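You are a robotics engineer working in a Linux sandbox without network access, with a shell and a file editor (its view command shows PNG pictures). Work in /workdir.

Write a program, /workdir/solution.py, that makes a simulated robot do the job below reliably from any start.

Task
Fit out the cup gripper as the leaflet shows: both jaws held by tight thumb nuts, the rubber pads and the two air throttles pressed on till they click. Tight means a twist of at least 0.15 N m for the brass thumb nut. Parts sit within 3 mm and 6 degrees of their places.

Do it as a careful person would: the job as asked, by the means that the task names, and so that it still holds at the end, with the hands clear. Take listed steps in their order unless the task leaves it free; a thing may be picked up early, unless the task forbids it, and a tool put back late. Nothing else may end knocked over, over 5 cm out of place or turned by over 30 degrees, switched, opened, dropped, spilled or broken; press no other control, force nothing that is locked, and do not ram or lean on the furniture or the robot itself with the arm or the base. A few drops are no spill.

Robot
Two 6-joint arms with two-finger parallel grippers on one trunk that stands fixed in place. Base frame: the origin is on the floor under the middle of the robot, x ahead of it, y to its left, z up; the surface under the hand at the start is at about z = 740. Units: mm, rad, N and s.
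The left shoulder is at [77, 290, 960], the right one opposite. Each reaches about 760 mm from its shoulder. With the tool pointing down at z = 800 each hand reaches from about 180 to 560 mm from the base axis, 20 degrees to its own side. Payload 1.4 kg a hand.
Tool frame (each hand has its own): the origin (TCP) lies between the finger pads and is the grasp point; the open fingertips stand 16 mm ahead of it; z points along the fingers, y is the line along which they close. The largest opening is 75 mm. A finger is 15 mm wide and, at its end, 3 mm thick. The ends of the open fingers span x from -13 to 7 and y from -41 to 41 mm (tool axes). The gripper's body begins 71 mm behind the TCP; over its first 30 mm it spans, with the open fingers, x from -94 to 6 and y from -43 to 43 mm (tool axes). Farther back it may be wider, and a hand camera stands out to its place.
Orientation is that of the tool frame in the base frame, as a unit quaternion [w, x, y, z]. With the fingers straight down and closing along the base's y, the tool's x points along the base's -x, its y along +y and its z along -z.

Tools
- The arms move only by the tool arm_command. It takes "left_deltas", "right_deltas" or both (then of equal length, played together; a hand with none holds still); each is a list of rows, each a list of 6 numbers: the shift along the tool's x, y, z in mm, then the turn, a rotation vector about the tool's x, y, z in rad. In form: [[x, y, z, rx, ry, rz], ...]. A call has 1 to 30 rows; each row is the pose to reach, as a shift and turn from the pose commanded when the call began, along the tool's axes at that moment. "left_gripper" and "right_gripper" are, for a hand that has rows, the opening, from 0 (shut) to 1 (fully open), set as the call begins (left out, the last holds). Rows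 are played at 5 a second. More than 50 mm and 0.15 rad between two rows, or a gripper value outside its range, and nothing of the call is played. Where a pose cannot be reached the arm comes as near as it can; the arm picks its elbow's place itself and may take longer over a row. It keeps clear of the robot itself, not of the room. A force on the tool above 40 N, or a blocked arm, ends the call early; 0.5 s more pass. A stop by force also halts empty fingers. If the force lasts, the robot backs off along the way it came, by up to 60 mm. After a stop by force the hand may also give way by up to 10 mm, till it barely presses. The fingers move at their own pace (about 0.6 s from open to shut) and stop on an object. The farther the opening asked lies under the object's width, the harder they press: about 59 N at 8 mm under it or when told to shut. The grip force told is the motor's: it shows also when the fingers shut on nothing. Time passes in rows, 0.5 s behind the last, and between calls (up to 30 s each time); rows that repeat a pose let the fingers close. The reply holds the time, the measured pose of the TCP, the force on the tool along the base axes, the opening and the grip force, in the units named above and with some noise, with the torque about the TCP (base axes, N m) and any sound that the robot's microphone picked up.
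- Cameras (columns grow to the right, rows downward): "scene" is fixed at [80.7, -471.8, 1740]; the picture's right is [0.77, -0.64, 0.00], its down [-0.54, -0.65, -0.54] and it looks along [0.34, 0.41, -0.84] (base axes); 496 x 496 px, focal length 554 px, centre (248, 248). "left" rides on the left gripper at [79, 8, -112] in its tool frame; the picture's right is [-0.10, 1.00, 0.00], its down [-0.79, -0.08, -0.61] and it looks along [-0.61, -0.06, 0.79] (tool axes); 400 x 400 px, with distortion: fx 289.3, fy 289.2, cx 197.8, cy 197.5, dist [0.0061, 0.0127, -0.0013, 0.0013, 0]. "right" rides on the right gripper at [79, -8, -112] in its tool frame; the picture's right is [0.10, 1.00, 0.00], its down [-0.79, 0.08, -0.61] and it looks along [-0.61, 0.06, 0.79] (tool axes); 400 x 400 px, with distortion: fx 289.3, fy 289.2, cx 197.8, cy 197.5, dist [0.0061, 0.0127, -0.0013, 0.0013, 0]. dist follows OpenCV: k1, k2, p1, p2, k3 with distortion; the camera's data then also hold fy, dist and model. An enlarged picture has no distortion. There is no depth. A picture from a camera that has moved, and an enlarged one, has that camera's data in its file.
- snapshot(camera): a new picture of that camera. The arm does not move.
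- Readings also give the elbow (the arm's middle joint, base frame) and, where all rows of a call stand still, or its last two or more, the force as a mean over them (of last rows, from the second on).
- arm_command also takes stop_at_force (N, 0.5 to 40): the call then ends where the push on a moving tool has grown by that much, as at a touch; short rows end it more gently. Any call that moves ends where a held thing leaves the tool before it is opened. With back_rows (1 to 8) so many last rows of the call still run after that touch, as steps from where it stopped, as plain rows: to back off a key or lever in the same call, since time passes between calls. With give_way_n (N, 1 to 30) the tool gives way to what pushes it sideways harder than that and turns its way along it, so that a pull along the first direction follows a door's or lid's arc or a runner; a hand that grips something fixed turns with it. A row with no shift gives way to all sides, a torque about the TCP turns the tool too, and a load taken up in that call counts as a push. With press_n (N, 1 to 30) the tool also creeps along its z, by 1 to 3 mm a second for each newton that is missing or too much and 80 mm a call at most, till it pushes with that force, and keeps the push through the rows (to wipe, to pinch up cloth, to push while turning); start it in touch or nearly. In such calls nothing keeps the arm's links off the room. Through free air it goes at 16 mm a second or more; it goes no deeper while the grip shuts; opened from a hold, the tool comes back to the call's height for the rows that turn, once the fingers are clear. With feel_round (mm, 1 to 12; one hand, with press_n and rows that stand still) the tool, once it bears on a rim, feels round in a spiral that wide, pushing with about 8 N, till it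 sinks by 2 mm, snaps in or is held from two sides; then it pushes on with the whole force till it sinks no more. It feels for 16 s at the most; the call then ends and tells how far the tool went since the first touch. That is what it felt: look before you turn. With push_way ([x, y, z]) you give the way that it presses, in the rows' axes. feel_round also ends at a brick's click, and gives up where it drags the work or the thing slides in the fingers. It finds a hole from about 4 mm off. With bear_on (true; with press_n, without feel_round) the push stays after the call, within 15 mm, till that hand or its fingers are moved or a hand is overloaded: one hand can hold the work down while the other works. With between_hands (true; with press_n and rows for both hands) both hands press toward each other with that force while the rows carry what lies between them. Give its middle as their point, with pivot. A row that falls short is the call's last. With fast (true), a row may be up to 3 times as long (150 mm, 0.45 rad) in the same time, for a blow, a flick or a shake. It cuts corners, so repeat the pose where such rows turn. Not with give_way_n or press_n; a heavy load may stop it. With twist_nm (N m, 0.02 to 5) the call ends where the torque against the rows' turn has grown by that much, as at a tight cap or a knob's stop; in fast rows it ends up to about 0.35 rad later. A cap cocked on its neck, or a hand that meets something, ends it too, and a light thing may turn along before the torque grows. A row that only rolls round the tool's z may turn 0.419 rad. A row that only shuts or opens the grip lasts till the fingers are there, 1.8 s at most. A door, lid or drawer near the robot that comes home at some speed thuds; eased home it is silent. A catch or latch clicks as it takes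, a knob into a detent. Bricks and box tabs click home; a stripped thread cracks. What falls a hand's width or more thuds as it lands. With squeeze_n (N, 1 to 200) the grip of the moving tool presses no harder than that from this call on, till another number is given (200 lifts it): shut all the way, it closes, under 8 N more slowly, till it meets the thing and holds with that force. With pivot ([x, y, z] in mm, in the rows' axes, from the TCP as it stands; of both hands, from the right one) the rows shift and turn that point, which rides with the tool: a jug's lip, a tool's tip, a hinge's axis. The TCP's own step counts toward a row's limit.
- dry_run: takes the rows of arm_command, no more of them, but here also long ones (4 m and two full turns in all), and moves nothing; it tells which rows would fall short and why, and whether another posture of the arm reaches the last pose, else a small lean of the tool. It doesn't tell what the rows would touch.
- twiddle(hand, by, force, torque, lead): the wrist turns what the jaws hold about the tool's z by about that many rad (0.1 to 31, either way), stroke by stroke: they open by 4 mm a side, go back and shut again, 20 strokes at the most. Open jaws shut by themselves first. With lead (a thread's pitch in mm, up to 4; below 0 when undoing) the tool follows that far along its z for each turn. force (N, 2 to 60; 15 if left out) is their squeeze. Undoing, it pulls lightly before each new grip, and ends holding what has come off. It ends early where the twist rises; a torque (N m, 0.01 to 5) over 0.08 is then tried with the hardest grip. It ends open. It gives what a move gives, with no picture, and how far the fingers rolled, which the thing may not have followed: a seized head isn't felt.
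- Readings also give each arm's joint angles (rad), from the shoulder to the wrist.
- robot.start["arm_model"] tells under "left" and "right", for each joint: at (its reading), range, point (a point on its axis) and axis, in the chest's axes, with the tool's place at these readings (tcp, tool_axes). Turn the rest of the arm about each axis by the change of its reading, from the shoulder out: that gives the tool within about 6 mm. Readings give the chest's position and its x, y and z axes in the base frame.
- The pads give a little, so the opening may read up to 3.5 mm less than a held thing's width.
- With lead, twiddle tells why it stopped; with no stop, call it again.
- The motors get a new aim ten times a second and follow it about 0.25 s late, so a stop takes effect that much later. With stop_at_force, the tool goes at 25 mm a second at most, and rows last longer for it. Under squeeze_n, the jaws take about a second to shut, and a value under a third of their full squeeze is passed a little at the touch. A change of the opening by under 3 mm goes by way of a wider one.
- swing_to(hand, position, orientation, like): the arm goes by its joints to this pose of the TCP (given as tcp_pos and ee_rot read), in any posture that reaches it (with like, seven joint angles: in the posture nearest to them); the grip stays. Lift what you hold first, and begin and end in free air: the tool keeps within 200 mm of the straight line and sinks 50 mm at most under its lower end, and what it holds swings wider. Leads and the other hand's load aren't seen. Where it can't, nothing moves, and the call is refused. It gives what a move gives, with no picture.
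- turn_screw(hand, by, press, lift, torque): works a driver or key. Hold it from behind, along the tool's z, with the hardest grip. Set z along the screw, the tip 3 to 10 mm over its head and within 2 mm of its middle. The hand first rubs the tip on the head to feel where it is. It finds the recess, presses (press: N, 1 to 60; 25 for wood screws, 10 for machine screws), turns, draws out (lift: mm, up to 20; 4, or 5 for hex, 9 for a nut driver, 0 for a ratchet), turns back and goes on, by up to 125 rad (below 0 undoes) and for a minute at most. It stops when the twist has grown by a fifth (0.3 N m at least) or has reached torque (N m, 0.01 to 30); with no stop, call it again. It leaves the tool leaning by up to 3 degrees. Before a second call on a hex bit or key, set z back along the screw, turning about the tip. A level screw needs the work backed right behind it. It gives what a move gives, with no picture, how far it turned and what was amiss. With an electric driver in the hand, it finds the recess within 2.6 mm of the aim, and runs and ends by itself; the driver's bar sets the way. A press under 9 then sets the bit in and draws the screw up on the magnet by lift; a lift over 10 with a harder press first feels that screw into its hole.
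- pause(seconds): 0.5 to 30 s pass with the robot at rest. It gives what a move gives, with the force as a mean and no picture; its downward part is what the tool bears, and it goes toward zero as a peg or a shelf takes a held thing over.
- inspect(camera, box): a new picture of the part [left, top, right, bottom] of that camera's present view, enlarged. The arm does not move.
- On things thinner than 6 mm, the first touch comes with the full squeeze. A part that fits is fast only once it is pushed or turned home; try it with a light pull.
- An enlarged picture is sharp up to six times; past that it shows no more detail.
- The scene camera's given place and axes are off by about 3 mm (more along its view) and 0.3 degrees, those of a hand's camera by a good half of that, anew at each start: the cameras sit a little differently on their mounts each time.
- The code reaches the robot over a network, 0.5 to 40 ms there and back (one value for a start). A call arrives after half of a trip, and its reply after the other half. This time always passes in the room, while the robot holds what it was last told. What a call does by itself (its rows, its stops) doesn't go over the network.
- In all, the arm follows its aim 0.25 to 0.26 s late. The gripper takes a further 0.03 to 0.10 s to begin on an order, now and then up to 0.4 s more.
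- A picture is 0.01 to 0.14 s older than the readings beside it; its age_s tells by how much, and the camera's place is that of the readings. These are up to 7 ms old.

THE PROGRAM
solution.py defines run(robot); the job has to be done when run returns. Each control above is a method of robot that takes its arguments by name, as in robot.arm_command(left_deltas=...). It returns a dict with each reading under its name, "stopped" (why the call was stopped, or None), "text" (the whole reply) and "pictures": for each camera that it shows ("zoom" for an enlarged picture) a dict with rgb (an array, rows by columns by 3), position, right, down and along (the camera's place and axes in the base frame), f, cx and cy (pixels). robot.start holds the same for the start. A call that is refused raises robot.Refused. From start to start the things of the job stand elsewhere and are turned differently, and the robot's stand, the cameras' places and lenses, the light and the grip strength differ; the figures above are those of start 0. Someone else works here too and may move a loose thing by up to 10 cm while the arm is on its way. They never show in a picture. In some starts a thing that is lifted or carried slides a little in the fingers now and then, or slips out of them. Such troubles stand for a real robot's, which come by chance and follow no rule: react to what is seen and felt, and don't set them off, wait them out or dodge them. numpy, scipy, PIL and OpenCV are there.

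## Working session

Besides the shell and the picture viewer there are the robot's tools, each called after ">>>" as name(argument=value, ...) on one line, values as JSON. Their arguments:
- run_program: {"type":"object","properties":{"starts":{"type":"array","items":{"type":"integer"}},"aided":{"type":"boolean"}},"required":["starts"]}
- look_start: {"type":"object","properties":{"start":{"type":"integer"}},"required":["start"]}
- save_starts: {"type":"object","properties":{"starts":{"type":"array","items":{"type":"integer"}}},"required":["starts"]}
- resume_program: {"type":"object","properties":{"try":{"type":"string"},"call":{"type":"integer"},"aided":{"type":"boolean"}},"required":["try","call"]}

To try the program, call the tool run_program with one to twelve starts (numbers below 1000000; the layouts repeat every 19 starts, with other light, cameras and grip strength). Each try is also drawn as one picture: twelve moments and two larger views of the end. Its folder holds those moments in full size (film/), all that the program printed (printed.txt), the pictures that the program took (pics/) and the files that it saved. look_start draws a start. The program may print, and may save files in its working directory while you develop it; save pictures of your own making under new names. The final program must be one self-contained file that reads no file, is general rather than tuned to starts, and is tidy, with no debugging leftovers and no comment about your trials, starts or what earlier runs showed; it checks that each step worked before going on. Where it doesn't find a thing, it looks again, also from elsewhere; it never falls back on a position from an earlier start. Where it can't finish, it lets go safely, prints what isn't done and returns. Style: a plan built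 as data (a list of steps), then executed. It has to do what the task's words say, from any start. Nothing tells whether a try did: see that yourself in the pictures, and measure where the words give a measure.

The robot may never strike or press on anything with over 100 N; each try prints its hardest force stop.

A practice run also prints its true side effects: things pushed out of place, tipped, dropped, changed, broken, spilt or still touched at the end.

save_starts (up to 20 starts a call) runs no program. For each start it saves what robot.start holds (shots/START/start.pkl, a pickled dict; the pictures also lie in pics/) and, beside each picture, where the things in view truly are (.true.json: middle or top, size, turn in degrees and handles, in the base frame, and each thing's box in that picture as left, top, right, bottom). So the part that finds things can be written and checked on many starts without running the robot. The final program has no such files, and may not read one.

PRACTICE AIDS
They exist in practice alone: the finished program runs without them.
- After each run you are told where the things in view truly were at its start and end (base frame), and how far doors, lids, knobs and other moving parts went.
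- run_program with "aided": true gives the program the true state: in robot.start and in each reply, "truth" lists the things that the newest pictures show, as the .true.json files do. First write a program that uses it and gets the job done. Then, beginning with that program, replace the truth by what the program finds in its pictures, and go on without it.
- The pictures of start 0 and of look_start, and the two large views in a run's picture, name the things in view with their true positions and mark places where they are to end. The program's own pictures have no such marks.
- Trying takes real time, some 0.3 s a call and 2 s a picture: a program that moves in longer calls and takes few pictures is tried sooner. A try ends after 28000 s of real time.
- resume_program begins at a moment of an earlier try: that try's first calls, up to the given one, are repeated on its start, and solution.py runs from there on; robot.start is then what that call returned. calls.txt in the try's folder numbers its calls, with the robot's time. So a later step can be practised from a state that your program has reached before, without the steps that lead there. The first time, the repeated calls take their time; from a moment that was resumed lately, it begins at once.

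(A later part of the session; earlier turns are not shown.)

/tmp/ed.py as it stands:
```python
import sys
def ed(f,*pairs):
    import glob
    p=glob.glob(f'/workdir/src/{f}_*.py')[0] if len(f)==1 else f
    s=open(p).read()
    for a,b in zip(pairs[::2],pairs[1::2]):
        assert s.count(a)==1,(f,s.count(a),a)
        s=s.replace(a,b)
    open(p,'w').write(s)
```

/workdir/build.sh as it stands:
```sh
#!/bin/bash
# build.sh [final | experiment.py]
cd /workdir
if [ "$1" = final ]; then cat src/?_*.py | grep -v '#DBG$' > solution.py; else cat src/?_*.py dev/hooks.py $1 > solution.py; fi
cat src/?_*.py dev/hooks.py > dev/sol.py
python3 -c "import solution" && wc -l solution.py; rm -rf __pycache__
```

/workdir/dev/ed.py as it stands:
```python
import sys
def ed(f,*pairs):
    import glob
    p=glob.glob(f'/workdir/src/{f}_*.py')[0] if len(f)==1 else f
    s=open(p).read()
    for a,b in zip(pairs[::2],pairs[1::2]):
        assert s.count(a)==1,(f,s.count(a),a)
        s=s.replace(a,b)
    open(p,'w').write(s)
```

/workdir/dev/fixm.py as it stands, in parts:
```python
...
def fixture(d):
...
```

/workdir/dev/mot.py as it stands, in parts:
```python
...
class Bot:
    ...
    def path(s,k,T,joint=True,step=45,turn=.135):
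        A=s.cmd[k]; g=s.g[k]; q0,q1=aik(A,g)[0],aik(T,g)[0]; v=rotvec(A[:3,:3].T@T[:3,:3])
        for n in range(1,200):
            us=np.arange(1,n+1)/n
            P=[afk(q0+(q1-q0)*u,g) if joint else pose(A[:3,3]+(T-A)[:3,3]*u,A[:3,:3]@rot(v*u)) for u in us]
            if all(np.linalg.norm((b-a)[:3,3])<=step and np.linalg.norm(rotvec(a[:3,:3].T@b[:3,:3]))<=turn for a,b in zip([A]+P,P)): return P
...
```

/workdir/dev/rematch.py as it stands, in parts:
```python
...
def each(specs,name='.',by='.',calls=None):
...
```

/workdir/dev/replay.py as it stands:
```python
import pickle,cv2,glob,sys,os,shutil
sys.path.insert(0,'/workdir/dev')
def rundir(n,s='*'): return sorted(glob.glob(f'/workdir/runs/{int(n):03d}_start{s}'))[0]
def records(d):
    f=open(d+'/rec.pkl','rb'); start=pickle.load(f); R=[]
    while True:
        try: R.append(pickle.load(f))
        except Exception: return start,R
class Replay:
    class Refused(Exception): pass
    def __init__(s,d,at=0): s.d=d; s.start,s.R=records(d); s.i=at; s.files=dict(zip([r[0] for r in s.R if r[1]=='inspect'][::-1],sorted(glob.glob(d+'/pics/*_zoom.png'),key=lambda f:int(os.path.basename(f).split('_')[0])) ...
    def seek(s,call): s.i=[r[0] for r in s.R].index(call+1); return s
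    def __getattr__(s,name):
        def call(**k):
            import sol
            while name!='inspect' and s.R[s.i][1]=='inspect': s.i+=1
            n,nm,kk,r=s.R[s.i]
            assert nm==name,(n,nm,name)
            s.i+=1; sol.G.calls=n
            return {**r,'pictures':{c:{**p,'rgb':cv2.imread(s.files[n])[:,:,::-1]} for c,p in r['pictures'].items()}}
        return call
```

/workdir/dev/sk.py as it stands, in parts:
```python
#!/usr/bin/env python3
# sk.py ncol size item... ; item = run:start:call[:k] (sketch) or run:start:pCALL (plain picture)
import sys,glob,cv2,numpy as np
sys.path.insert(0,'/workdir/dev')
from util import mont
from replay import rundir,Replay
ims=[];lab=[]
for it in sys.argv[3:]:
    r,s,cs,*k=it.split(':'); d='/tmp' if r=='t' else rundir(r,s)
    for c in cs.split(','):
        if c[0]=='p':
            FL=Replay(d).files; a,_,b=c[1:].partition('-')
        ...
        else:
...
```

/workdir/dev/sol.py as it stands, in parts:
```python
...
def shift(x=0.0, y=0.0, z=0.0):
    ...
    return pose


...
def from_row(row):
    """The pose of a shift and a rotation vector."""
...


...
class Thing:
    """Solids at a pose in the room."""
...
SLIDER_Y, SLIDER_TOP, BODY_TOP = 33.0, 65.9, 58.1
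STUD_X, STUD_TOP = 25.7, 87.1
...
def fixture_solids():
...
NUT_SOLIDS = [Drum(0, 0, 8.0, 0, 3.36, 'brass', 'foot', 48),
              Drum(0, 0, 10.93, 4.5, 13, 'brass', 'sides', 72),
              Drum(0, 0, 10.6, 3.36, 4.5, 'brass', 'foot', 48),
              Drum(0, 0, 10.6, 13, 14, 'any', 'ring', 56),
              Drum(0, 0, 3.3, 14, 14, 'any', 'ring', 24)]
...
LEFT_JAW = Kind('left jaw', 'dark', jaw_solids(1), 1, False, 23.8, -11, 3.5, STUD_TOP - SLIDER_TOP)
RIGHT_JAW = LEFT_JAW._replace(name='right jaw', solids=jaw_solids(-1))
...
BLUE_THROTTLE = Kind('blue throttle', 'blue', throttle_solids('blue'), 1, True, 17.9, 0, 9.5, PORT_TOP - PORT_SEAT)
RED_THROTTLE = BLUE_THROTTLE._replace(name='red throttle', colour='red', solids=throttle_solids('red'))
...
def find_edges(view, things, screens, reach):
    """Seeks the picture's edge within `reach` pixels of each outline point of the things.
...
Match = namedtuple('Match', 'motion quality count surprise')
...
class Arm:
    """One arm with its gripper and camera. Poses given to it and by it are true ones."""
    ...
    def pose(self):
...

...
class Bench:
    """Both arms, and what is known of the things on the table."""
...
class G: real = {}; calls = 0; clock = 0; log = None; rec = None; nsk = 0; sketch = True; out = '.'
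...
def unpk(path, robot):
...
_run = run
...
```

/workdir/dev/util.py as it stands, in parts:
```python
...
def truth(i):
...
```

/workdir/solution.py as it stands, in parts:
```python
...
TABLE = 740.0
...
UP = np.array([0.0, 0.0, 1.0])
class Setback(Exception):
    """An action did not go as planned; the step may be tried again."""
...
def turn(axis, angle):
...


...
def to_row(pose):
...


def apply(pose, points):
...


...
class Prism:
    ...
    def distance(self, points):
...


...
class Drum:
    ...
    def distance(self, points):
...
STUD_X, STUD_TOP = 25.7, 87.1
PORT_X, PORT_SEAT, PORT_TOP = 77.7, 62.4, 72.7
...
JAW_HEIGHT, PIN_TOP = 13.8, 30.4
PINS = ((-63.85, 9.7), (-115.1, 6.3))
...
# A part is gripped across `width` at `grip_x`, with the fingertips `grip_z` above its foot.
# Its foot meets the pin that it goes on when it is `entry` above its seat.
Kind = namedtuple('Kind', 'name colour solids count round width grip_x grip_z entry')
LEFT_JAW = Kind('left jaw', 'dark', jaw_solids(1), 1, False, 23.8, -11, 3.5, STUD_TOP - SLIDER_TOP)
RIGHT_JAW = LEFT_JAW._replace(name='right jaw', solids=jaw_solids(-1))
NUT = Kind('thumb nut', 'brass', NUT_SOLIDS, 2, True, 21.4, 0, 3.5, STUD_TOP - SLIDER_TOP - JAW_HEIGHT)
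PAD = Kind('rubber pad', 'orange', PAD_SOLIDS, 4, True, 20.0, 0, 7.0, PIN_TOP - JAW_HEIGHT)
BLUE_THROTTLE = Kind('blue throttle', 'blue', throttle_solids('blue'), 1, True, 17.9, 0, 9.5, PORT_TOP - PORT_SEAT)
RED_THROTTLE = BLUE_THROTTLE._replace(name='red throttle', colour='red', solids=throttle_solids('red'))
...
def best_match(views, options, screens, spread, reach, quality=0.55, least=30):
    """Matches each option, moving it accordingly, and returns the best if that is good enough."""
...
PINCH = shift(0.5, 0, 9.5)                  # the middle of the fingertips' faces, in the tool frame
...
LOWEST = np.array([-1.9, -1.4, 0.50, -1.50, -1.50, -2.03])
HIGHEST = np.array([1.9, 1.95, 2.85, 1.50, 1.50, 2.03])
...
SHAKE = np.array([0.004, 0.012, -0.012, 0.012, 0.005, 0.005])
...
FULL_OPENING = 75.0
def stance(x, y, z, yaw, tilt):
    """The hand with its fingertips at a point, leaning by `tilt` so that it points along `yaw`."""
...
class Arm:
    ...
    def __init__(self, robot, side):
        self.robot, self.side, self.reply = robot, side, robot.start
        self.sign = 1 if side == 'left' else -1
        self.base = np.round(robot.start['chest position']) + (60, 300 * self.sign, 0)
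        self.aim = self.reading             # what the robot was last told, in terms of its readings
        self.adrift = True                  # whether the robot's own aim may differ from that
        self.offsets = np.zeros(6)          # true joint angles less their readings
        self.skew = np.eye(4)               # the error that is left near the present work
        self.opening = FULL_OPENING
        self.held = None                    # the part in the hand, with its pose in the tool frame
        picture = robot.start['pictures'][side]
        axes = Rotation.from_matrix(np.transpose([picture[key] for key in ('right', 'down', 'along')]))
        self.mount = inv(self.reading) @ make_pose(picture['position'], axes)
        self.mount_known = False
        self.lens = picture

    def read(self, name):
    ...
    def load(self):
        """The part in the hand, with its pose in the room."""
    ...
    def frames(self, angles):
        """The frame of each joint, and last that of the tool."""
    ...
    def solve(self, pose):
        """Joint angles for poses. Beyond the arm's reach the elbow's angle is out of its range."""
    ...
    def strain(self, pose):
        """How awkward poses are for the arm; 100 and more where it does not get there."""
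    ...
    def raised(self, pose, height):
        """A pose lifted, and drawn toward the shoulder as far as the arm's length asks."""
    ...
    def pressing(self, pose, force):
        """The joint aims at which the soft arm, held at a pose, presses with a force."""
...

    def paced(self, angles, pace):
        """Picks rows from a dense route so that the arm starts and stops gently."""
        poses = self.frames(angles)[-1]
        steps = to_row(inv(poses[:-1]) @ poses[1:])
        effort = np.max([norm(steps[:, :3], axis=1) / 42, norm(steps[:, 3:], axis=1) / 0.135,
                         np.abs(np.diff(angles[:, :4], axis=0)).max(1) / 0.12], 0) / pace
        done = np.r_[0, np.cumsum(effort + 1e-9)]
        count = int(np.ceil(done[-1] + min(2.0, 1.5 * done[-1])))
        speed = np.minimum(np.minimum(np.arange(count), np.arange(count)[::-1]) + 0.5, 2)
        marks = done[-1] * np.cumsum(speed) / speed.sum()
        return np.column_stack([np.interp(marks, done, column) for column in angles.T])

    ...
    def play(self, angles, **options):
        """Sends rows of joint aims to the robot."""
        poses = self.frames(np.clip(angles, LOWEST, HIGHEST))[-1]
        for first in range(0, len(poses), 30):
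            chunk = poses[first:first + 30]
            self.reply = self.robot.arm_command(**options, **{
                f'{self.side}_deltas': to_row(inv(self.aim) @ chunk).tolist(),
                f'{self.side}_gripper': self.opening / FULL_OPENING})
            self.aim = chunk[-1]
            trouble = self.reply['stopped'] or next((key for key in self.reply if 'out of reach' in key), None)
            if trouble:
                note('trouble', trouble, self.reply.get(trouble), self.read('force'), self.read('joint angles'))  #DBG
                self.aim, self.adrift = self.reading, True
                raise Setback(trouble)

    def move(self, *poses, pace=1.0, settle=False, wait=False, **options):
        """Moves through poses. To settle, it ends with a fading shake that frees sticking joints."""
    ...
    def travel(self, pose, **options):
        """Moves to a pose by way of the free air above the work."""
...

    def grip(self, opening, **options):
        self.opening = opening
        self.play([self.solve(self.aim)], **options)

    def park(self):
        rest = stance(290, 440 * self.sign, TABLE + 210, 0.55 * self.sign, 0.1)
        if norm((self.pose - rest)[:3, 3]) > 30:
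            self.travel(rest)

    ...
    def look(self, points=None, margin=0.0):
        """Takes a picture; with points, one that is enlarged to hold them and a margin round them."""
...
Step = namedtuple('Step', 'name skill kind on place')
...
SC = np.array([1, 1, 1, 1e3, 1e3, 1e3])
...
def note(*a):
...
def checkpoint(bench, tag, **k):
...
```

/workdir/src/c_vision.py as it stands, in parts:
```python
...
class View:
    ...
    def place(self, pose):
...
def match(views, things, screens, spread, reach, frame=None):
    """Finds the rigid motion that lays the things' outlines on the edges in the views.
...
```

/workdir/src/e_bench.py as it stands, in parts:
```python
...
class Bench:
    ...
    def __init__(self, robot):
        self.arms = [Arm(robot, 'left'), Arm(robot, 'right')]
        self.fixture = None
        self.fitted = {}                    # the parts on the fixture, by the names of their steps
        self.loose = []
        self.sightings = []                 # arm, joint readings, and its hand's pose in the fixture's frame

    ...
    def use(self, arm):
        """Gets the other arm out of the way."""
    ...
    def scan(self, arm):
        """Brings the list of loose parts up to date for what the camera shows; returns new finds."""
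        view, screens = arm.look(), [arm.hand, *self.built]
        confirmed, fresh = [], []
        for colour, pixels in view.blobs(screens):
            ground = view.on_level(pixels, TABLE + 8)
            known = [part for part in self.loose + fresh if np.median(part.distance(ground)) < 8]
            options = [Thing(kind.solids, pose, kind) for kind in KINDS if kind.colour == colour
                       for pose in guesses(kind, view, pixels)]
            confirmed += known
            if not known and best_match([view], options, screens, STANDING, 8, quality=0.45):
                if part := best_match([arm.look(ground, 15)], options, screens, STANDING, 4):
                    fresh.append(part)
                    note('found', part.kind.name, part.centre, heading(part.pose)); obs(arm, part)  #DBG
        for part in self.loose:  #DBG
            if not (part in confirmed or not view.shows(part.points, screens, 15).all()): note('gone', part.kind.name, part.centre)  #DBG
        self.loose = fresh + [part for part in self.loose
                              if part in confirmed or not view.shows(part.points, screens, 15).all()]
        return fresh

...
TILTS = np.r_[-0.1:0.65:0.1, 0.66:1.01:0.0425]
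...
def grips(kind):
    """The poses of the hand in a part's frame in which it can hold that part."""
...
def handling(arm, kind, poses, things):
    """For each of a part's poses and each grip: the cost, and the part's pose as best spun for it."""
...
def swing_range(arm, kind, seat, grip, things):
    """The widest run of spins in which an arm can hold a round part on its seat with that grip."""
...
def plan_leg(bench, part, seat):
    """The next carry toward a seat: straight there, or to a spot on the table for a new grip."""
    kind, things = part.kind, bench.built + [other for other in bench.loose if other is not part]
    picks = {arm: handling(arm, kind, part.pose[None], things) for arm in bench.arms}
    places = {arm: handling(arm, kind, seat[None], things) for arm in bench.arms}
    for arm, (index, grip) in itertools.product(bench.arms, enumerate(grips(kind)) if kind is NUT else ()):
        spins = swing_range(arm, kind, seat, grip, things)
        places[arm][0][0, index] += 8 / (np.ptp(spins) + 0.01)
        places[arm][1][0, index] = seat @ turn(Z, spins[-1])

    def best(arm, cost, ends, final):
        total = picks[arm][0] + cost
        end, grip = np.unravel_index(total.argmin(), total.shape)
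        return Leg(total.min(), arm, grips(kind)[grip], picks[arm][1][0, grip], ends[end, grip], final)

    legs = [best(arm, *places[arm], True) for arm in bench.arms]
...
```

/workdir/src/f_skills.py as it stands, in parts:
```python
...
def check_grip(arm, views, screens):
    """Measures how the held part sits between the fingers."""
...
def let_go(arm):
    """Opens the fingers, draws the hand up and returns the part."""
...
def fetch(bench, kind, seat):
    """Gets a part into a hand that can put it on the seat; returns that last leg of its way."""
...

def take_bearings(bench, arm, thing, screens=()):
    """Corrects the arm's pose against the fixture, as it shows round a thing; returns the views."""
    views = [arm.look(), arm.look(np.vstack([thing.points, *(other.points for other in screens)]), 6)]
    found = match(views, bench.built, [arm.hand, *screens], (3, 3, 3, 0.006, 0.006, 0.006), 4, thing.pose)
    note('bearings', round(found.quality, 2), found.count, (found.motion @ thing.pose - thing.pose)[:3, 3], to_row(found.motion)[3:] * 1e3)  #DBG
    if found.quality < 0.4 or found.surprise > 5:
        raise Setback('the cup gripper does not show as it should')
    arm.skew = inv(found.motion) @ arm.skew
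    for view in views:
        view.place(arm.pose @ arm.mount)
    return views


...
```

```bash
cd /workdir && grep -E "lower|sight|seated|trouble|leg|gripped" runs/014*/notes.txt | cut -c1-190 | head -50; grep -E "lower|sight|seated|trouble|leg|gripped|CHECK|set down|pick" runs/012_start9/notes.txt | cut -c1-170
```

```text
[180 189s] leg rubber pad [1.38 3.76] left tilt 0.4 from [429.61 214.21 741.69] -0.174 to [472.2  -14.56 819.48] -0.692 True
[185 197s] gripped 18.2 59.1
[190 201s] sight [-0.5   2.58 32.42  3.44 -4.68  3.42] F [0.4 0.2 0.7]
[193 205s] sight [-0.54 -1.02 20.88 -0.43  1.82 -2.19] F [-0.7  1.2  0.1]
[194 208s] lower 11.6 0 [ 0.3  -0.57 16.35 -1.77 -7.58  0.79] F [-5.5  3.9  0.5] {}
[196 208s] sight [ 0.55 -0.86 16.83  0.39 -8.59  1.02] F [-5.5  3.9  0.5]
[197 209s] lower 16.826 2.0 [-2.32 -0.4  12.91  1.52 11.74 -1.32] F [0.2 0.  1.3] {}
[199 209s] sight [-2.43 -0.1  12.87  2.88 12.55  0.52] F [0.2 0.  1.3]
[200 211s] lower 12.871 4.0 [-3.94  1.95  3.44  6.75 20.48 -2.58] F [-0.2  0.5 -0.7] {}
[202 211s] sight [-5.15  0.24  6.    4.18 25.77 -0.48] F [-0.2  0.5 -0.7]
[203 213s] lower 5.999 7.0 [-5.31  0.53  2.8   5.32 22.01  1.66] F [ 2.4 -0.6  6.6] {'heard': 'snap'}
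[205 213s] sight [-5.53  0.36  4.29  4.32 22.36  2.35] F [ 2.4 -0.6  6.6]
[206 214s] lower 4.295 10.0 [-5.92 -0.14  3.19  2.85 21.76  0.14] F [-1.  -0.4 10.3] {}
[208 214s] sight [-5.57  0.37  4.12  3.95 19.87  1.38] F [-1.  -0.4 10.3]
[209 216s] lower 4.124 13.0 [-6.38  0.39  3.44  2.79 23.63 -0.75] F [-2.4  0.6 12.7] {}
[211 216s] sight [-5.64  0.37  4.21  3.97 20.78  0.05] F [-2.4  0.6 12.7]
[212 218s] lower 4.212 16.0 [-6.26  0.41  3.02  3.22 22.59 -0.08] F [-0.2 -0.5 17.1] {}
[214 218s] sight [-5.67  0.37  4.15  5.15 21.2  -0.75] F [-0.2 -0.5 17.1]
[215 220s] lower 4.146 0.0 [-2.42 -0.05  8.46  4.31  5.62  2.26] F [-3.1  1.9  1.1] {}
[219 223s] seated [-4.59  0.29  4.09 14.02 17.31  1.09]
[223 230s] leg red throttle [128.62   5.  ] right tilt 0.788 from [ 624.6  -146.93  744.01] 0.349 to [638.96  -6.83 802.1 ] 0.533 True
[228 238s] gripped 16.2 59.1
[233 242s] sight [-0.38 -1.64 27.69 -4.33 -7.   -1.78] F [-0.6 -0.8  0.1]
[236 246s] sight [-1.99  0.98 11.93  2.21  8.86 -0.26] F [0.8 0.6 0.8]
[239 249s] sight [-0.1  -0.29 17.46 -1.16  1.88  0.06] F [6.3 2.8 0.3]
[240 251s] lower 5.6 0 [  2.84   0.    11.29  -1.54 -15.6    1.26] F [2.  1.1 2.2] {}
[242 251s] sight [  3.01  -0.17  11.86  -1.23 -17.51  -1.69] F [2.  1.1 2.2]
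[243 253s] lower 11.864 2.0 [-2.71 -0.98  9.96 -0.85 11.04 -1.75] F [5.2 1.7 3.1] {}
[245 253s] sight [-2.4   0.24  9.88 -0.56  9.43  0.06] F [5.2 1.7 3.1]
[246 255s] lower 9.882 4.0 [-3.4   0.04  0.45 -1.32 14.2  -0.74] F [1.3 1.3 2.8] {'heard': 'snap'}
[248 255s] sight [-2.98 -0.37  1.07 -1.62 12.44 -1.53] F [1.3 1.3 2.8]
[249 256s] lower 1.071 7.0 [-4.    0.07 -0.86 -0.58 16.77 -1.6 ] F [0.8 0.4 7.9] {}
[251 256s] sight [-3.08 -0.35  1.05 -1.07 11.37 -2.53] F [0.8 0.4 7.9]
[252 258s] lower 1.049 10.0 [-3.59 -0.7  -0.06 -3.62 11.98 -1.49] F [ 0.6  1.1 11.7] {}
[254 258s] sight [-3.06 -0.37  1.03 -1.79 10.13 -0.86] F [ 0.6  1.1 11.7]
[255 260s] trouble clock: 260.5
[259 263s] seated [-2.74 -0.33  1.51 -1.84  9.44  1.28]
[266 269s] leg thumb nut [16.13 10.1 ] right tilt 0.703 from [ 448.08 -279.25  743.17] -0.525 to [586.96  -7.31 819.7 ] 1.231 True
[271 278s] gripped 20.6 58.6
[276 285s] sight [-2.73 -1.47 20.3   1.18 -3.15 -9.05] F [8.4 2.5 0.8]
[279 288s] sight [-0.46  0.28  5.7  -4.29  2.73  9.53] F [3.9 1.3 0.3]
[280 291s] lower 2.4 0 [-0.64 -0.09  5.22 -4.03  0.49 -2.77] F [2.7 0.4 1.7] {'stops so far': 1}
[282 291s] sight [-0.32  0.18  5.68 -3.95 -2.26 -0.08] F [2.7 0.4 1.7]
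[283 293s] lower 5.679 3.0 [-0.34  1.1   4.21  2.26  6.53 -0.22] F [-8.5 -2.7  2. ] {'stops so far': 1}
[285 293s] sight [-0.24  0.11  5.69 -1.06  2.32  0.01] F [-8.5 -2.7  2. ]
[288 296s] sight [-1.34 -0.26  6.2   1.51 12.66 -3.43] F [-1.6 -2.  -1.3]
[295 303s] sight [  1.7    0.32   5.12   2.79 -11.03   1.48] F [-1.5 -2.3 -0.1]
[302 310s] sight [-3.03 -0.44  6.55 -5.98  8.65  4.85] F [-0.6 -0.6  1.7]
[63 48s] CHECKPOINT begin left jaw
[74 66s] leg left jaw [np.float64(4.8), np.float64(161.5)] left tilt 0.66 from [ 362.04 -143.5   738.63] -1.772 to [592.05  10.74 805.9 ] 0.018 True
[77 76s] pick 0 miss [ -1.79  -3.49 -40.34] part [ 361.51 -147.52  741.46    0.     -0.     -1.77]
[79 79s] pick 1 miss [-0.5  -1.84  1.2 ] part [ 360.66 -148.43  741.74    0.     -0.01   -1.77]
[81 82s] pick 2 miss [0.04 0.06 0.63] part [ 360.33 -148.76  742.07   -0.     -0.01   -1.77]
[82 83s] gripped 22.7 55.9
[85 89s] CHECKPOINT hover left jaw
[87 89s] sight [-1.63 -1.85 34.94 -6.73 18.79 -9.84] F [ 1.  -0.4 -0.5]
[90 92s] sight [ 0.52  0.71 20.86 -3.27  6.33 -0.14] F [ 0.6 -0.2 -0.2]
[93 95s] sight [-0.97  1.38 23.85  0.65 10.15 -3.26] F [ 0.   0.1 -0.1]
[96 98s] sight [-0.87  0.4  22.47  2.61  4.47 -1.97] F [-1.7  1.  -0.4]
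[97 100s] lower 15.2 0 [ 1.12  0.52 17.07 -0.51 -3.73  1.25] F [ 4.6 -3.4 -0.4] {}
[99 100s] sight [ 0.59  0.2  16.36  1.78 -3.58  0.31] F [ 4.6 -3.4 -0.4]
[100 103s] lower 9.0 0.5 [-0.78 -0.73  4.87 -0.13  2.71 -0.36] F [-7.   5.5  1.1] {}
[102 103s] sight [ 0.89  0.43  5.98  3.48 -1.36  1.8 ] F [-7.   5.5  1.1]
[103 106s] lower 0.0 0.5 [ 0.89  0.79  0.91 -3.51 -3.92  3.73] F [-0.9  0.9 -0.4] {}
[104 108s] lower 0 4.0 [ 0.1   0.17 -0.36 -2.25  0.5  -0.09] F [ 2.  -1.2  4.3] {}
[106 108s] sight [ 0.34  0.24  0.29 -4.79  2.84  2.31] F [ 2.  -1.2  4.3]
[107 110s] lower 0 0.0 [ 1.47  0.81  1.39 -4.13 -3.45  0.46] F [-7.4  4.8  0. ] {}
[111 113s] seated [ 1.01  0.22 -0.68  6.72  1.17 -0.37]
[111 113s] CHECKPOINT begin right jaw
[119 122s] leg right jaw [np.float64(164.6), np.float64(149.6), np.float64(8.7), np.float64(158.4)] left tilt 0.1 from [471.85 206.67 737.38] 1.92 to [284.18  59.61 740. 
[121 126s] pick 0 miss [ -1.83   0.39 -40.51] part [470.61 206.54 738.16   0.01  -0.01   1.92]
[123 130s] pick 1 miss [-0.45 -1.41  0.84] part [470.62 206.05 738.98   0.01  -0.01   1.92]
[124 131s] gripped 22.9 56.4
[129 139s] set down [284.4   58.85 739.51  -0.    -0.     1.57] [-0.7 -0.2  2.3]
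[131 142s] leg right jaw [np.float64(164.1), np.float64(3.7)] right tilt 0.6 from [284.4   58.85 739.51] 1.572 to [593.27 -55.25 805.9 ] 0.018 True
[134 152s] pick 0 miss [ -0.86   5.43 -40.31] part [285.38  65.01 741.42  -0.    -0.01   1.57]
[136 155s] pick 1 miss [0.95 0.48 0.65] part [286.17  65.14 741.54   0.    -0.01   1.57]
[137 157s] gripped 22.9 55.9
[140 163s] CHECKPOINT hover right jaw
[142 163s] sight [-0.48  1.87 36.75 -1.37 -1.91  9.98] F [ 0.5 -0.3  0.2]
[145 166s] sight [-1.4  -1.55 21.76 -0.59  6.5  -8.11] F [ 0.4 -0.4  0.2]
[148 169s] sight [-1.52 -1.09 21.24 -6.76  5.35 -0.11] F [ 0.3  0.7 -0.7]
[151 172s] sight [-1.2  -0.34 21.55 -4.79  5.66 -2.08] F [ 0.4  0.  -0.5]
[152 174s] lower 15.2 0 [ 0.69  0.1  16.01 -0.39 -5.07 -2.78] F [ 1.2 -0.1  0.8] {}
[154 174s] sight [ 0.65 -0.25 16.28  0.37 -5.15 -1.74] F [ 1.2 -0.1  0.8]
[155 177s] lower 9.0 0.5 [ 0.39 -0.14  5.39  0.37 -0.75 -1.74] F [-2.8 -2.  -0.3] {}
[157 177s] sight [ 1.01 -0.28  5.52 -0.84 -0.07 -1.79] F [-2.8 -2.  -0.3]
[158 180s] lower 0.0 0.5 [ 1.35 -1.    0.47 -0.26 -1.99 -3.71] F [ 4.6  2.2 -1.1] {}
[159 182s] lower 0 4.0 [ 0.21  0.19 -0.67  1.08 -0.05 -1.18] F [2.9 2.  4.3] {}
[161 182s] sight [ 1.13 -0.23 -0.21  2.16 -3.09 -3.44] F [2.9 2.  4.3]
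[162 184s] lower 0 0.0 [ 1.77  0.68  1.64  1.59 -5.01 -1.54] F [-4.1 -2.4 -1.7] {}
[166 186s] seated [ 0.86  0.06 -1.1  -7.94 -5.89 -2.29]
[166 186s] CHECKPOINT end
```

```bash
cd /workdir && cat > /tmp/t8.py <<'EOF'
import sys; sys.path.insert(0,'/workdir/dev')
from rematch import *
G.out='/tmp'; shutil.rmtree('/tmp/sk',ignore_errors=True)
d=replay.rundir(18,0); c=unpk(d+'/ck/268.pkl',replay.Replay(d)); bench=c['bench']; seat=bench.fixture.pose@shift(STUD_X,-SLIDER_Y,SLIDER_TOP)
for dd,m,V,T,S in each('18:0','fixture','gap',[205,216,228,240,252,264,268,272,276,280,320,324]):
    G.sketch=False
    f=match(V,T[:1],S+T[1:],m['spread'],m['reach'],m['frame'])
    for v in V:
        P=np.eye(4); P[:3,:3]=v.axes; P[:3,3]=v.eye; v.place(inv(f.motion)@P)
    S[0].pose=inv(f.motion)@S[0].pose
    z0=max(0,5.96-.222*{205:0,216:4,228:9,240:14,252:19,264:24,268:25,272:26}.get(G.calls,30)); o=[]
    for dz in (-2,-1,0,1,2):
        G.sketch=dz==1
        nut=Thing(NUT_SOLIDS,seat@shift(z=13.8+z0+dz)); n=match(V[1:],[nut],S[:1],(.4,.4,3,.003,.003,.003),4); o.append('%.2f q%.2f'%((inv(seat)@n.motion@nut.pose)[2,3]-13.8,n.quality))
    print(G.calls,round(z0,2),o)
EOF
python3 /tmp/t8.py;  python3 dev/sk.py 3 450 t:0:216,264,324
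```

```text
205 5.96 ['6.03 q0.95', '6.03 q0.95', '6.04 q0.95', '6.04 q0.95', '6.04 q0.96']
216 5.07 ['5.54 q0.83', '5.53 q0.82', '5.54 q0.83', '5.54 q0.82', '5.53 q0.82']
228 3.96 ['3.92 q0.93', '3.92 q0.93', '3.93 q0.93', '3.94 q0.93', '3.94 q0.93']
240 2.85 ['2.71 q0.92', '2.73 q0.92', '2.73 q0.92', '2.73 q0.92', '2.73 q0.92']
252 1.74 ['1.59 q0.79', '1.59 q0.79', '1.59 q0.79', '1.59 q0.79', '1.59 q0.80']
264 0.63 ['0.42 q0.76', '0.42 q0.75', '0.42 q0.75', '0.42 q0.75', '0.42 q0.75']
268 0.41 ['0.22 q0.75', '0.22 q0.75', '0.23 q0.75', '0.23 q0.75', '0.24 q0.75']
272 0.19 ['0.11 q0.75', '0.11 q0.75', '0.12 q0.75', '0.12 q0.75', '0.12 q0.75']
276 0 ['0.16 q0.73', '0.16 q0.73', '0.16 q0.73', '0.16 q0.73', '0.16 q0.72']
280 0 ['0.08 q0.81', '0.09 q0.81', '0.09 q0.81', '0.09 q0.79', '0.09 q0.80']
320 0 ['0.21 q0.79', '0.21 q0.79', '0.21 q0.79', '0.21 q0.79', '0.21 q0.79']
324 0 ['0.94 q0.78', '0.94 q0.78', '0.95 q0.78', '0.95 q0.78', '0.95 q0.78']
3
```

View /tmp/a.png

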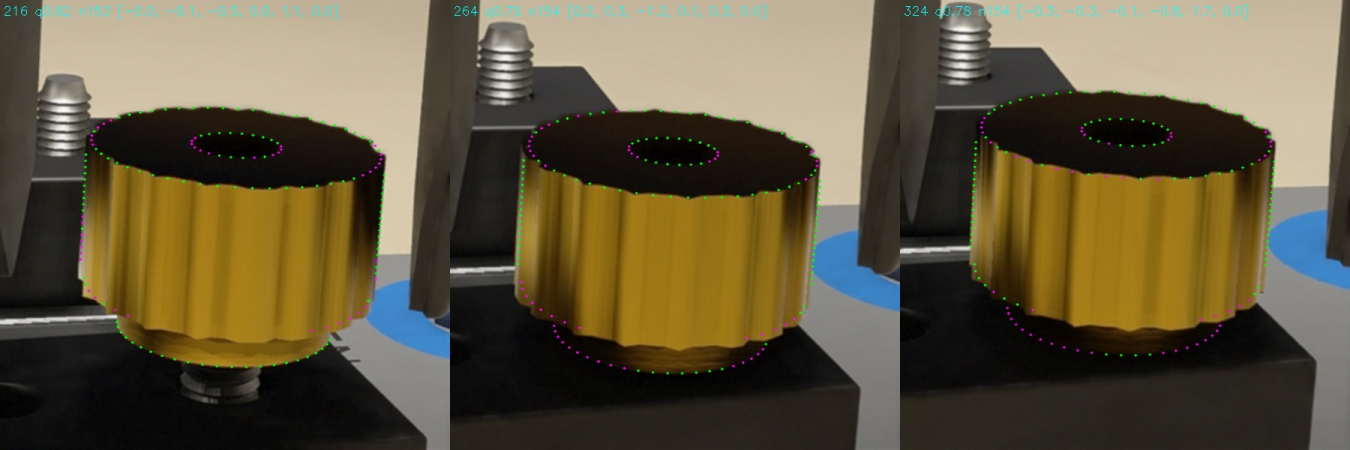

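```bash
cd /workdir/dev && python3 - <<'EOF'
from ed import ed
ed('d',"""        \"\"\"Sends rows of joint aims to the robot.\"\"\"
        poses = self.frames(np.clip(angles, LOWEST, HIGHEST))[-1]
""","""        \"\"\"Sends rows of joint aims to the robot, split where they would be too long.\"\"\"
        angles = np.vstack([self.solve(self.aim), angles]).clip(LOWEST, HIGHEST)
        pieces = 1 + self.lengths(angles) // (3 if options.get('fast') else 1.05)
        poses = self.frames(np.vstack([np.linspace(a, b, int(count) + 1)[1:]
                                       for a, b, count in zip(angles, angles[1:], pieces)]))[-1]
""","""        poses = self.frames(angles)[-1]
        steps = to_row(inv(poses[:-1]) @ poses[1:])
        effort = np.max([norm(steps[:, :3], axis=1) / 42, norm(steps[:, 3:], axis=1) / 0.135,
                         np.abs(np.diff(angles[:, :4], axis=0)).max(1) / 0.12], 0) / pace
""","""        effort = np.maximum(self.lengths(angles), np.abs(np.diff(angles[:, :4], axis=0)).max(1) / 0.12) / pace
""","""    def paced(self""","""    def lengths(self, angles):
        \"\"\"The steps between joint aims, in rows.\"\"\"
        poses = self.frames(angles)[-1]
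        steps = to_row(inv(poses[:-1]) @ poses[1:])
        return np.maximum(norm(steps[:, :3], axis=1) / 42, norm(steps[:, 3:], axis=1) / 0.135)

    def paced(self""",
"""            self.aim = chunk[-1]
""","""            self.aim = chunk[-1]
            self.heard += str(self.reply.get('heard', ''))
            if 'heard' in self.reply: note('HEARD', self.reply['heard'])  #DBG
""","""        self.opening = FULL_OPENING
""","""        self.opening, self.heard = FULL_OPENING, ''
""","""    def park(self):""","""    def rest(self):
        self.play([self.solve(self.aim)])

    def park(self):""","""        rest = stance(290, 440 * self.sign, TABLE + 210, 0.55 * self.sign, 0.1)
        if norm((self.pose - rest)[:3, 3]) > 30:
            self.travel(rest)""","""        aside = stance(290, 440 * self.sign, TABLE + 210, 0.55 * self.sign, 0.1)
        if norm((self.pose - aside)[:3, 3]) > 30:
            self.travel(aside)""","""    def grip(self, opening, **options):
        self.opening = opening
        self.play([self.solve(self.aim)], **options)
""","""    def grip(self, opening):
        self.opening = opening
        self.rest()
""")
ed('e',"""        self.loose = []
""","""        self.fast = []                      # those of them that can no longer shift
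        self.loose = []
""","np.median(part.distance(ground)) < 8]","part.kind.colour == colour\n                     and np.median(part.distance(ground)) < 12]",
"""        places[arm][0][0, index] += 8 / (np.ptp(spins) + 0.01)""","""        places[arm][0][0, index] += 3 / (np.ptp(spins) + 0.01)""")
s=open('../src/e_bench.py').read().rstrip('\n')+'''


# How a nut is turned: the hand's pose in its frame, and its spins at the start and end of a stroke.
Stroke = namedtuple('Stroke', 'arm seat grip start end')


def plan_stroke(bench, seat):
    """The longest stroke that a hand can give a nut without leaning too far."""
    options = []
    for arm, (tilt, grip) in itertools.product(bench.arms, zip(TILTS[:-2], grips(NUT))):
        spins = swing_range(arm, NUT, seat, grip, bench.built)
        options.append((np.ptp(spins) - 2 * max(tilt, 0.65), Stroke(arm, seat, grip, spins[-1], spins[0])))
    stroke = max(options, key=lambda option: option[0])[1]
    if stroke.start - stroke.end < 0.3:
        raise Setback('no hand can turn the thumb nut')
    return stroke


'''
open('../src/e_bench.py','w').write(s)
s=open('../src/f_skills.py').read()
s=s[:s.index('def take_bearings')]+'''def take_bearings(bench, arm, point, screens, margin=35):
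    """Corrects the arm's pose against the fixture; returns a whole view and one round a point."""
    views = [arm.look(), arm.look(point[None], margin)]
    screens = [arm.hand, *screens, *(part for part in bench.fitted.values() if part not in bench.fast)]
    found = match(views, [bench.fixture, *bench.fast], screens, (3, 3, 3, 0.006, 0.006, 0.006), 4, shift(*point))
    note('bearings', round(found.quality, 2), found.count, apply(found.motion, point) - point, to_row(found.motion)[3:] * 1e3)  #DBG
    if found.quality < 0.4 or found.surprise > 5:
        raise Setback('the cup gripper does not show as it should')
    arm.skew = inv(found.motion) @ arm.skew
    for view in views:
        view.place(arm.pose @ arm.mount)
    return views


def sight(bench, arm, seat):
    """Looks at the held part and its seat; returns how far it is beside the seat, and above it."""
    views = take_bearings(bench, arm, apply(arm.pose @ PINCH, (0, 0, 0)) - 8 * UP, [arm.load])
    check_grip(arm, views[1:] if arm.held.kind.round else views, [])
    note('sight', to_row(inv(seat) @ arm.load.pose) * SC, 'F', arm.read('force'))  #DBG
    x, y, z = (inv(seat) @ arm.load.pose)[:3, 3]
    return np.hypot(x, y), z


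def lower(arm, seat, heights, forces, circle=0.0):
    """Lowers the held part through heights over its seat, pressing, circling and shaking a little."""
    heights, forces, circle = np.broadcast_arrays(heights, forces, circle)
    rows = []
    for row, (height, force, radius) in enumerate(zip(heights, forces, circle)):
        goal = seat @ shift(radius * np.cos(row), radius * np.sin(row), height) @ inv(arm.held.pose)
        rows.append(arm.pressing(goal, -force * UP) + SHAKE / 2 * (-1) ** row * (row < len(heights) - 1))
    arm.play(rows)
    note('lower', heights[-1], forces[-1], to_row(inv(seat) @ arm.load.pose) * SC, 'F', arm.read('force'))  #DBG


def slip_on(bench, arm, seat):
    """Lowers the held part down its pin; False where it does not go as far as it should."""
    kind, height = arm.held.kind, arm.held.kind.entry + 4
    for _ in range(2):
        arm.move(seat @ shift(z=height) @ inv(arm.held.pose), pace=0.25, settle=True)
        if sight(bench, arm, seat)[0] < 2:
            break
    for circle in (0.0, 2.0, 3.5):
        share = np.linspace(0, 1, 9 + int((height - kind.rest) / 2 + 3 * circle))
        lower(arm, seat, height + share * (kind.rest - 2 - height), 3.5 * share ** 4, circle * np.sin(np.pi * share))
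        beside, height = sight(bench, arm, seat)
        if height < kind.rest or beside > 5:
            return beside < 2.5
    return False


def bring(bench, kind, seat):
    """Fetches a part and puts it on its pin, still held; returns the arm and the seat as spun."""
    leg = fetch(bench, kind, seat)
    arm, arm.heard = leg.arm, ''
    arm.travel(arm.raised(leg.end @ inv(arm.held.pose), kind.entry + 14), wait=True)
    for _ in range(3):
        sight(bench, arm, leg.end)
        if arm.strain(leg.end @ inv(arm.held.pose)) > 108:
            break
        if slip_on(bench, arm, leg.end):
            return arm, leg.end
        arm.move(arm.raised(arm.pose, kind.entry + 14 - (arm.load.pose - seat)[Z, 3]), pace=0.25, wait=True)
    raise Setback(f'the {kind.name} does not go on')


# ---------------------------------------------------------------- fitting parts

ON_PIN = (1, 1, 3, 0.02, 0.02, 0.01)        # how far a part on its pin may be from where it seems to be
ON_SLIDER = (0.5, 0.7, 0.5, 0.003, 0.003, 0.05)
PITCH = 1.0
ASKEW = 0.025                               # a jaw that is turned by more than this is set straight
LIGHT_GRIP, LET_GO = NUT.width - 2.6, NUT.width + 9


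def measure(bench, arm, views, part, spread):
    """Finds a part on the fixture anew."""
    screens = [arm.hand, *(thing for thing in bench.built if thing is not part)]
    seen = best_match(views, [Thing(part.solids, part.pose)], screens, spread, 5, 0.45)
    if seen is None:
        raise Setback(f'the {part.kind.name} is not where it was put')
    part.pose = seen.pose


def leave(bench, arm, seat, spread):
    """Stops pressing, lets go of the part, and checks that it sits on its seat."""
    lower(arm, seat, 0, np.linspace(3, 0, 4))
    part = let_go(arm)
    part.pose = seat
    measure(bench, arm, take_bearings(bench, arm, seat[:3, 3] + 12 * UP, [part]), part, spread)
    note('seated', to_row(inv(seat) @ part.pose) * SC)  #DBG
    if norm((part.pose - seat)[:3, 3]) > 2.5:
        raise Setback(f'the {part.kind.name} does not sit right')
    return part


def seat_jaw(bench, step, seat):
    bench.fitted[step.name] = leave(bench, *bring(bench, step.kind, seat), ON_SLIDER)


def press_on(bench, step, seat):
    """Presses a pad or a throttle on till it clicks."""
    arm, seat = bring(bench, step.kind, seat)
    force = 3.5
    while 'snap' not in arm.heard and force < 11:
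        lower(arm, seat, 0, force + np.linspace(0.5, 2.5, 4))
        force += 2.5
    if force > 4:
        lower(arm, seat, 0, np.arange(force - 1, 2.9, -1))
    bench.fitted[step.name] = leave(bench, arm, seat, ON_PIN)
    bench.fast.append(bench.fitted[step.name])


def swing(stroke, start, end, opening, height, hop=0.0):
    """Sets the fingers and swings the hand round a nut, rising by `hop` on the way."""
    arm, phase = stroke.arm, np.linspace(0, np.pi, int(4 + 3.5 * abs(end - start)))
    spins = start + (end - start) * (1 - np.cos(phase)) / 2
    arm.opening = opening
    arm.play(arm.angles(stroke.seat @ turn(Z, spins) @ shift(z=height + hop * np.sin(phase)) @ stroke.grip), fast=True)
    note('swing', end, arm.read('torque'), arm.read('force'), arm.read('width'), arm.read('grasp_force'), to_row(inv(stroke.seat @ turn(Z, end)) @ arm.pose @ inv(stroke.grip)) * SC)  #DBG


def start_nut(bench, seat):
    """Sets a nut on the stud and gives it a first turn, so that the thread takes."""
    arm, spun = bring(bench, NUT, seat)
    height = (arm.load.pose - seat)[Z, 3]
    lower(arm, spun, height, np.linspace(3, 0, 3))
    spins = swing_range(arm, NUT, spun, inv(arm.held.pose), [])
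    swing(Stroke(arm, spun, inv(arm.held.pose), 0, 0), 0, np.clip(spins[0], -1.4, -0.4), 0, height - 3)
    nut = let_go(arm)
    nut.pose = seat @ shift(z=height)
    return nut


def straddle(bench, arm, pose, opening, height):
    """Brings the open fingers down to a pose on either side of something on the fixture."""
    bench.use(arm)
    arm.opening = opening
    (arm.move if norm((arm.pose - pose)[:2, 3]) < 25 and not arm.adrift else arm.travel)(arm.raised(pose, height), wait=True)
    take_bearings(bench, arm, apply(pose @ PINCH, (0, 0, 0)), [])
    arm.move(pose, pace=0.3, settle=True)


def gauge(bench, stroke, nut, jaw):
    """Looks at a nut and the jaw under it; returns the gap between them."""
    stroke.arm.rest()
    views = take_bearings(bench, stroke.arm, nut.centre, [])
    measure(bench, stroke.arm, views[1:], nut, (0.3, 0.3, 3, 0.003, 0.003, 0.003))
    gap = (nut.pose - stroke.seat)[Z, 3]
    nut.pose, jaw.pose = stroke.seat @ shift(z=gap), stroke.seat @ shift(z=-JAW_HEIGHT)
    measure(bench, stroke.arm, views, jaw, ON_SLIDER)
    note('GAP', gap, 'jaw', to_row(inv(stroke.seat) @ jaw.pose) * SC)  #DBG
    return gap


def run_down(bench, stroke, nut, jaw, until):
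    """Turns a nut with a light grip, stroke by stroke, till the gap under it is down to `until`."""
    advance = PITCH * (stroke.start - stroke.end) / (2 * np.pi)
    gap = gauge(bench, stroke, nut, jaw)
    for _ in range(10):
        if gap <= until:
            return
        for _ in range(int(np.ceil(min(gap - until, 1.8) / advance))):
            swing(stroke, stroke.start, stroke.end, LIGHT_GRIP, gap - 1.5)
            swing(stroke, stroke.end, stroke.start, LET_GO, gap - 1.5, hop=10)
            gap -= advance
        nut.pose = stroke.seat @ shift(z=gap)
        gap = gauge(bench, stroke, nut, jaw)
    raise Setback('the thumb nut does not run down')


def straighten(bench, seat, side):
    """Turns a loose jaw into line by closing the fingers on its outer pin where that belongs."""
    pin = seat @ shift(PINS[1][0], side * PINS[1][1], JAW_HEIGHT)
    options = [(arm, *handling(arm, PAD, pin[None], bench.built)) for arm in bench.arms]
    arm, cost, spun = min(options, key=lambda option: option[1].min())
    pose = spun[0, cost.argmin()] @ grips(PAD)[cost.argmin()]
    straddle(bench, arm, pose, 36, 25)
    arm.grip(7)
    arm.move(pose, settle=True)
    arm.grip(36)
    arm.move(arm.raised(pose, 25), pace=0.4)


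def screw_on(bench, step, seat):
    jaw = bench.fitted[step.on]
    if step.name not in bench.fitted:
        bench.fitted[step.name] = start_nut(bench, seat)
    nut = bench.fitted[step.name]
    stroke = plan_stroke(bench, seat)
    note('stroke', stroke.arm.side, np.arccos(-stroke.grip[2, 2]), stroke.start, stroke.end)  #DBG
    straddle(bench, stroke.arm, nut.pose @ turn(Z, stroke.start) @ stroke.grip, LET_GO + 6, 20)
    run_down(bench, stroke, nut, jaw, 0.7)
    checkpoint(bench, 'near', stroke=stroke)  #DBG
    return stroke


'''
open('../src/f_skills.py','w').write(s)
ed('b',"""# Its foot meets the pin that it goes on when it is `entry` above its seat.
Kind = namedtuple('Kind', 'name colour solids count round width grip_x grip_z entry')""","""# Its foot meets its pin at `entry` above its seat, and a light push takes it below `rest`.
Kind = namedtuple('Kind', 'name colour solids round width grip_x grip_z entry rest')""",
"1, False, 23.8, -11, 3.5, STUD_TOP - SLIDER_TOP)","False, 23.8, -11, 3.5, STUD_TOP - SLIDER_TOP, 1.8)",
"2, True, 21.4, 0, 3.5, STUD_TOP - SLIDER_TOP - JAW_HEIGHT)","True, 21.4, 0, 3.5, STUD_TOP - SLIDER_TOP - JAW_HEIGHT, 6.8)",
"4, True, 20.0, 0, 7.0, PIN_TOP - JAW_HEIGHT)","True, 20.0, 0, 7.0, PIN_TOP - JAW_HEIGHT, 5.0)",
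"1, True, 17.9, 0, 9.5, PORT_TOP - PORT_SEAT)","True, 17.9, 0, 9.5, PORT_TOP - PORT_SEAT, 5.0)")
EOF
cd /workdir; cat > /tmp/e.py <<'EOF'
def experiment(robot):
    bench = unpk('/workdir/runs/012_start0/ck/175.pkl', robot)['bench']; G.calls = 175
    bench.fast = []
    for a in bench.arms: a.heard = ''
    for p in bench.loose: p.__init__(p.kind.solids, p.pose, p.kind)
    for n, y in (('left jaw', 33), ('right jaw', -33)): bench.fitted[n].pose = bench.fixture.pose @ shift(STUD_X, y, SLIDER_TOP)
    seat = bench.fixture.pose @ shift(STUD_X, -SLIDER_Y, SLIDER_TOP + JAW_HEIGHT)
    st = screw_on(bench, Step('right nut', None, NUT, 'right jaw', None), seat); arm = st.arm
    nut, jaw = bench.fitted['right nut'], bench.fitted['right jaw']
    for _ in range(3):
        swing(st, st.start, st.end, LIGHT_GRIP, -1.5); swing(st, st.end, st.start, LET_GO, -1.5, 10)
    gauge(bench, st, nut, jaw)
    a0 = (st.start + st.end) / 2 + .3; a = st.start
    for under in (2.6, 3.5, 4.5, 6, 21.4):
        swing(st, a, a0, LET_GO, -1.5, 6); arm.grip(NUT.width - under); a = a0; note('grip', arm.read('torque')); arm.look(nut.points, 3)
        for _ in range(3):
            swing(st, a, a - .15, arm.opening, -1.5); arm.look(nut.points, 3); a -= .15
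        arm.grip(LET_GO); note('open', arm.read('torque')); gauge(bench, st, nut, jaw)
EOF
./build.sh /tmp/e.py; python3 -m pyflakes solution.py 2>&1 | head
```

```text
1355 solution.py
python3.13: No module named pyflakes
```

```bash
cd /workdir && cat > dev/fake.py <<'EOF'
# smoke test: ideal kinematics, no vision.  fake.py start [experiment.py]
import sys; sys.path.insert(0,'/workdir/dev')
import sol,util
from sol import *
G.log=open('/tmp/notes.txt','w'); G.out='/tmp'; G.sketch=False
class Fake:
    class Refused(Exception): pass
    def __init__(s,i):
        s.start=pickle.load(open(f'/workdir/shots/{i}/start.pkl','rb')); s.r=dict(s.start); s.r['stopped']=None; s.t=0; s.pics=0
    def arm_command(s,**k):
        side='left' if 'left_deltas' in k else 'right'; arm=ARMS[side]; rows=np.array(k[side+'_deltas']); G.calls+=1
        P=np.array([np.eye(4)]+[from_row(r) for r in rows]); st=to_row(inv(P[:-1])@P[1:]); f=3 if k.get('fast') else 1
        assert len(rows)<=30 and norm(st[:,:3],axis=1).max()<50*f and norm(st[:,3:],axis=1).max()<.15*f and 0<=k[side+'_gripper']<=1
        T=arm.aim@P[-1]; s.r=dict(s.r); s.r[side+'_tcp_pos']=T[:3,3]; s.r[side+'_ee_rot']=np.roll(Rotation.from_matrix(T[:3,:3]).as_quat(),1)
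        w=k[side+'_gripper']*75; s.r[side+'_width']=max(w,19.5); s.r[side+'_grasp_force']=min(59,max(0,(20.5-w)*7.4)); s.r['heard']='snap'; G.clock+=.5+.2*len(rows); return s.r
    def swing_to(s,**k): return s.r
    def inspect(s,**k): G.calls+=1; s.pics+=1; return dict(pictures=dict(zoom=s.start['pictures'][k['camera']]))
ARMS={}
_play=Arm.play
def play(s,*a,**k): ARMS[s.side]=s; return _play(s,*a,**k)
Arm.play=play; Arm.pressing=(lambda f:lambda s,p,F:f(s,p,0*F))(Arm.pressing)
def fmatch(views,things,screens,spread,reach,frame=None):
    find_edges(views[0],things,screens,2); return Match(np.eye(4),.9,200,0)
sol.match=fmatch
i=int(sys.argv[1]); R=Fake(i)
FP=pickle.load(open('/workdir/dev/fixposes.pkl','rb'))
names={'left gripper jaw':LEFT_JAW,'right gripper jaw':RIGHT_JAW,'brass thumb nut':NUT,'rubber grip pad':PAD,'blue air throttle':BLUE_THROTTLE,'red air throttle':RED_THROTTLE}
Bench.spot_fixture=lambda s,arm:Thing(fixture_solids(),shift(*FP[i][:2,3],740))
def scan(b,arm):
    if not b.loose and not b.fitted:
        for t in util.truth(i):
            k=names[t['name']]; p=Thing(k.solids,None,k); p.pose=shift(*t['centre'][:2],740)@turn(Z,0 if k.round else np.radians(t['yaw']+90))@shift(*-p.middle[:2]); b.loose.append(p)
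    return []
Bench.scan=scan
Bench.find=lambda b,kind:min([p for p in b.loose if p.kind is kind],key=lambda p:norm(p.centre-b.fixture.centre))
sol.checkpoint=lambda b,tag,**k:print(tag,round(G.clock),end='; ')
if len(sys.argv)>2: exec(open(sys.argv[2]).read(),sol.__dict__); sol.experiment(R)
else: sol._run(R)
print('ok',G.calls,'calls',round(G.clock),'s',R.pics,'pictures')
EOF
python3 dev/fake.py 0 /tmp/e.py; grep -E "stroke|leg" /tmp/notes.txt
```

```text
near 111; ok 315 calls 165 s 51 pictures
[175 0s] leg thumb nut [13.4   6.66] right tilt 0.703 from [ 448.75 -279.33  741.5 ] -0.573 to [586.96  -7.31 819.7 ] 1.231 True
[195 26s] stroke right 0.83 1.396 -0.349
```

>>> resume_program(try="012_start0", call=175, aided=true)

```text
start 0: the program ran to its end; ended at 409 s after 156 calls; force stops 0; side effects: none; picture: runs/019_start0/film.png
truly, at the start (base frame, mm): left gripper jaw middle [423.0, -113.0, 755.0], turned -101.0 degrees; right gripper jaw middle [410.0, 144.0, 755.0], turned 75.0 degrees; brass thumb nut middle [451.0, -280.0, 747.0], turned 2.0 degrees; brass thumb nut middle [475.0, -397.0, 747.0], turned 121.0 degrees; rubber grip pad middle [374.0, 396.0, 752.0], turned -85.0 degrees; rubber grip pad middle [436.0, 208.0, 752.0], turned -123.0 degrees; rubber grip pad middle [483.0, 233.0, 752.0], turned -88.0 degrees; rubber grip pad middle [589.0, 288.0, 752.0], turned 114.0 degrees; blue air throttle middle [556.0, -444.0, 757.0], turned -81.0 degrees; red air throttle middle [629.0, -151.0, 757.0], turned -8.0 degrees
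truly, at the end (base frame, mm): left gripper jaw middle [528.0, 59.0, 821.0], turned -90.0 degrees; right gripper jaw middle [528.0, -18.0, 821.0], turned -90.0 degrees; brass thumb nut middle [588.0, -13.0, 827.0], turned 37.0 degrees; brass thumb nut middle [475.0, -397.0, 747.0], turned 121.0 degrees; rubber grip pad middle [374.0, 396.0, 752.0], turned -85.0 degrees; rubber grip pad middle [436.0, 208.0, 752.0], turned -123.0 degrees; rubber grip pad middle [483.0, 233.0, 752.0], turned -88.0 degrees; rubber grip pad middle [589.0, 288.0, 752.0], turned 114.0 degrees; blue air throttle middle [556.0, -444.0, 757.0], turned -81.0 degrees; red air throttle middle [629.0, -151.0, 757.0], turned -8.0 degrees; gripper leaflet middle [797.0, -100.0, 873.0], turned -96.0 degrees
```

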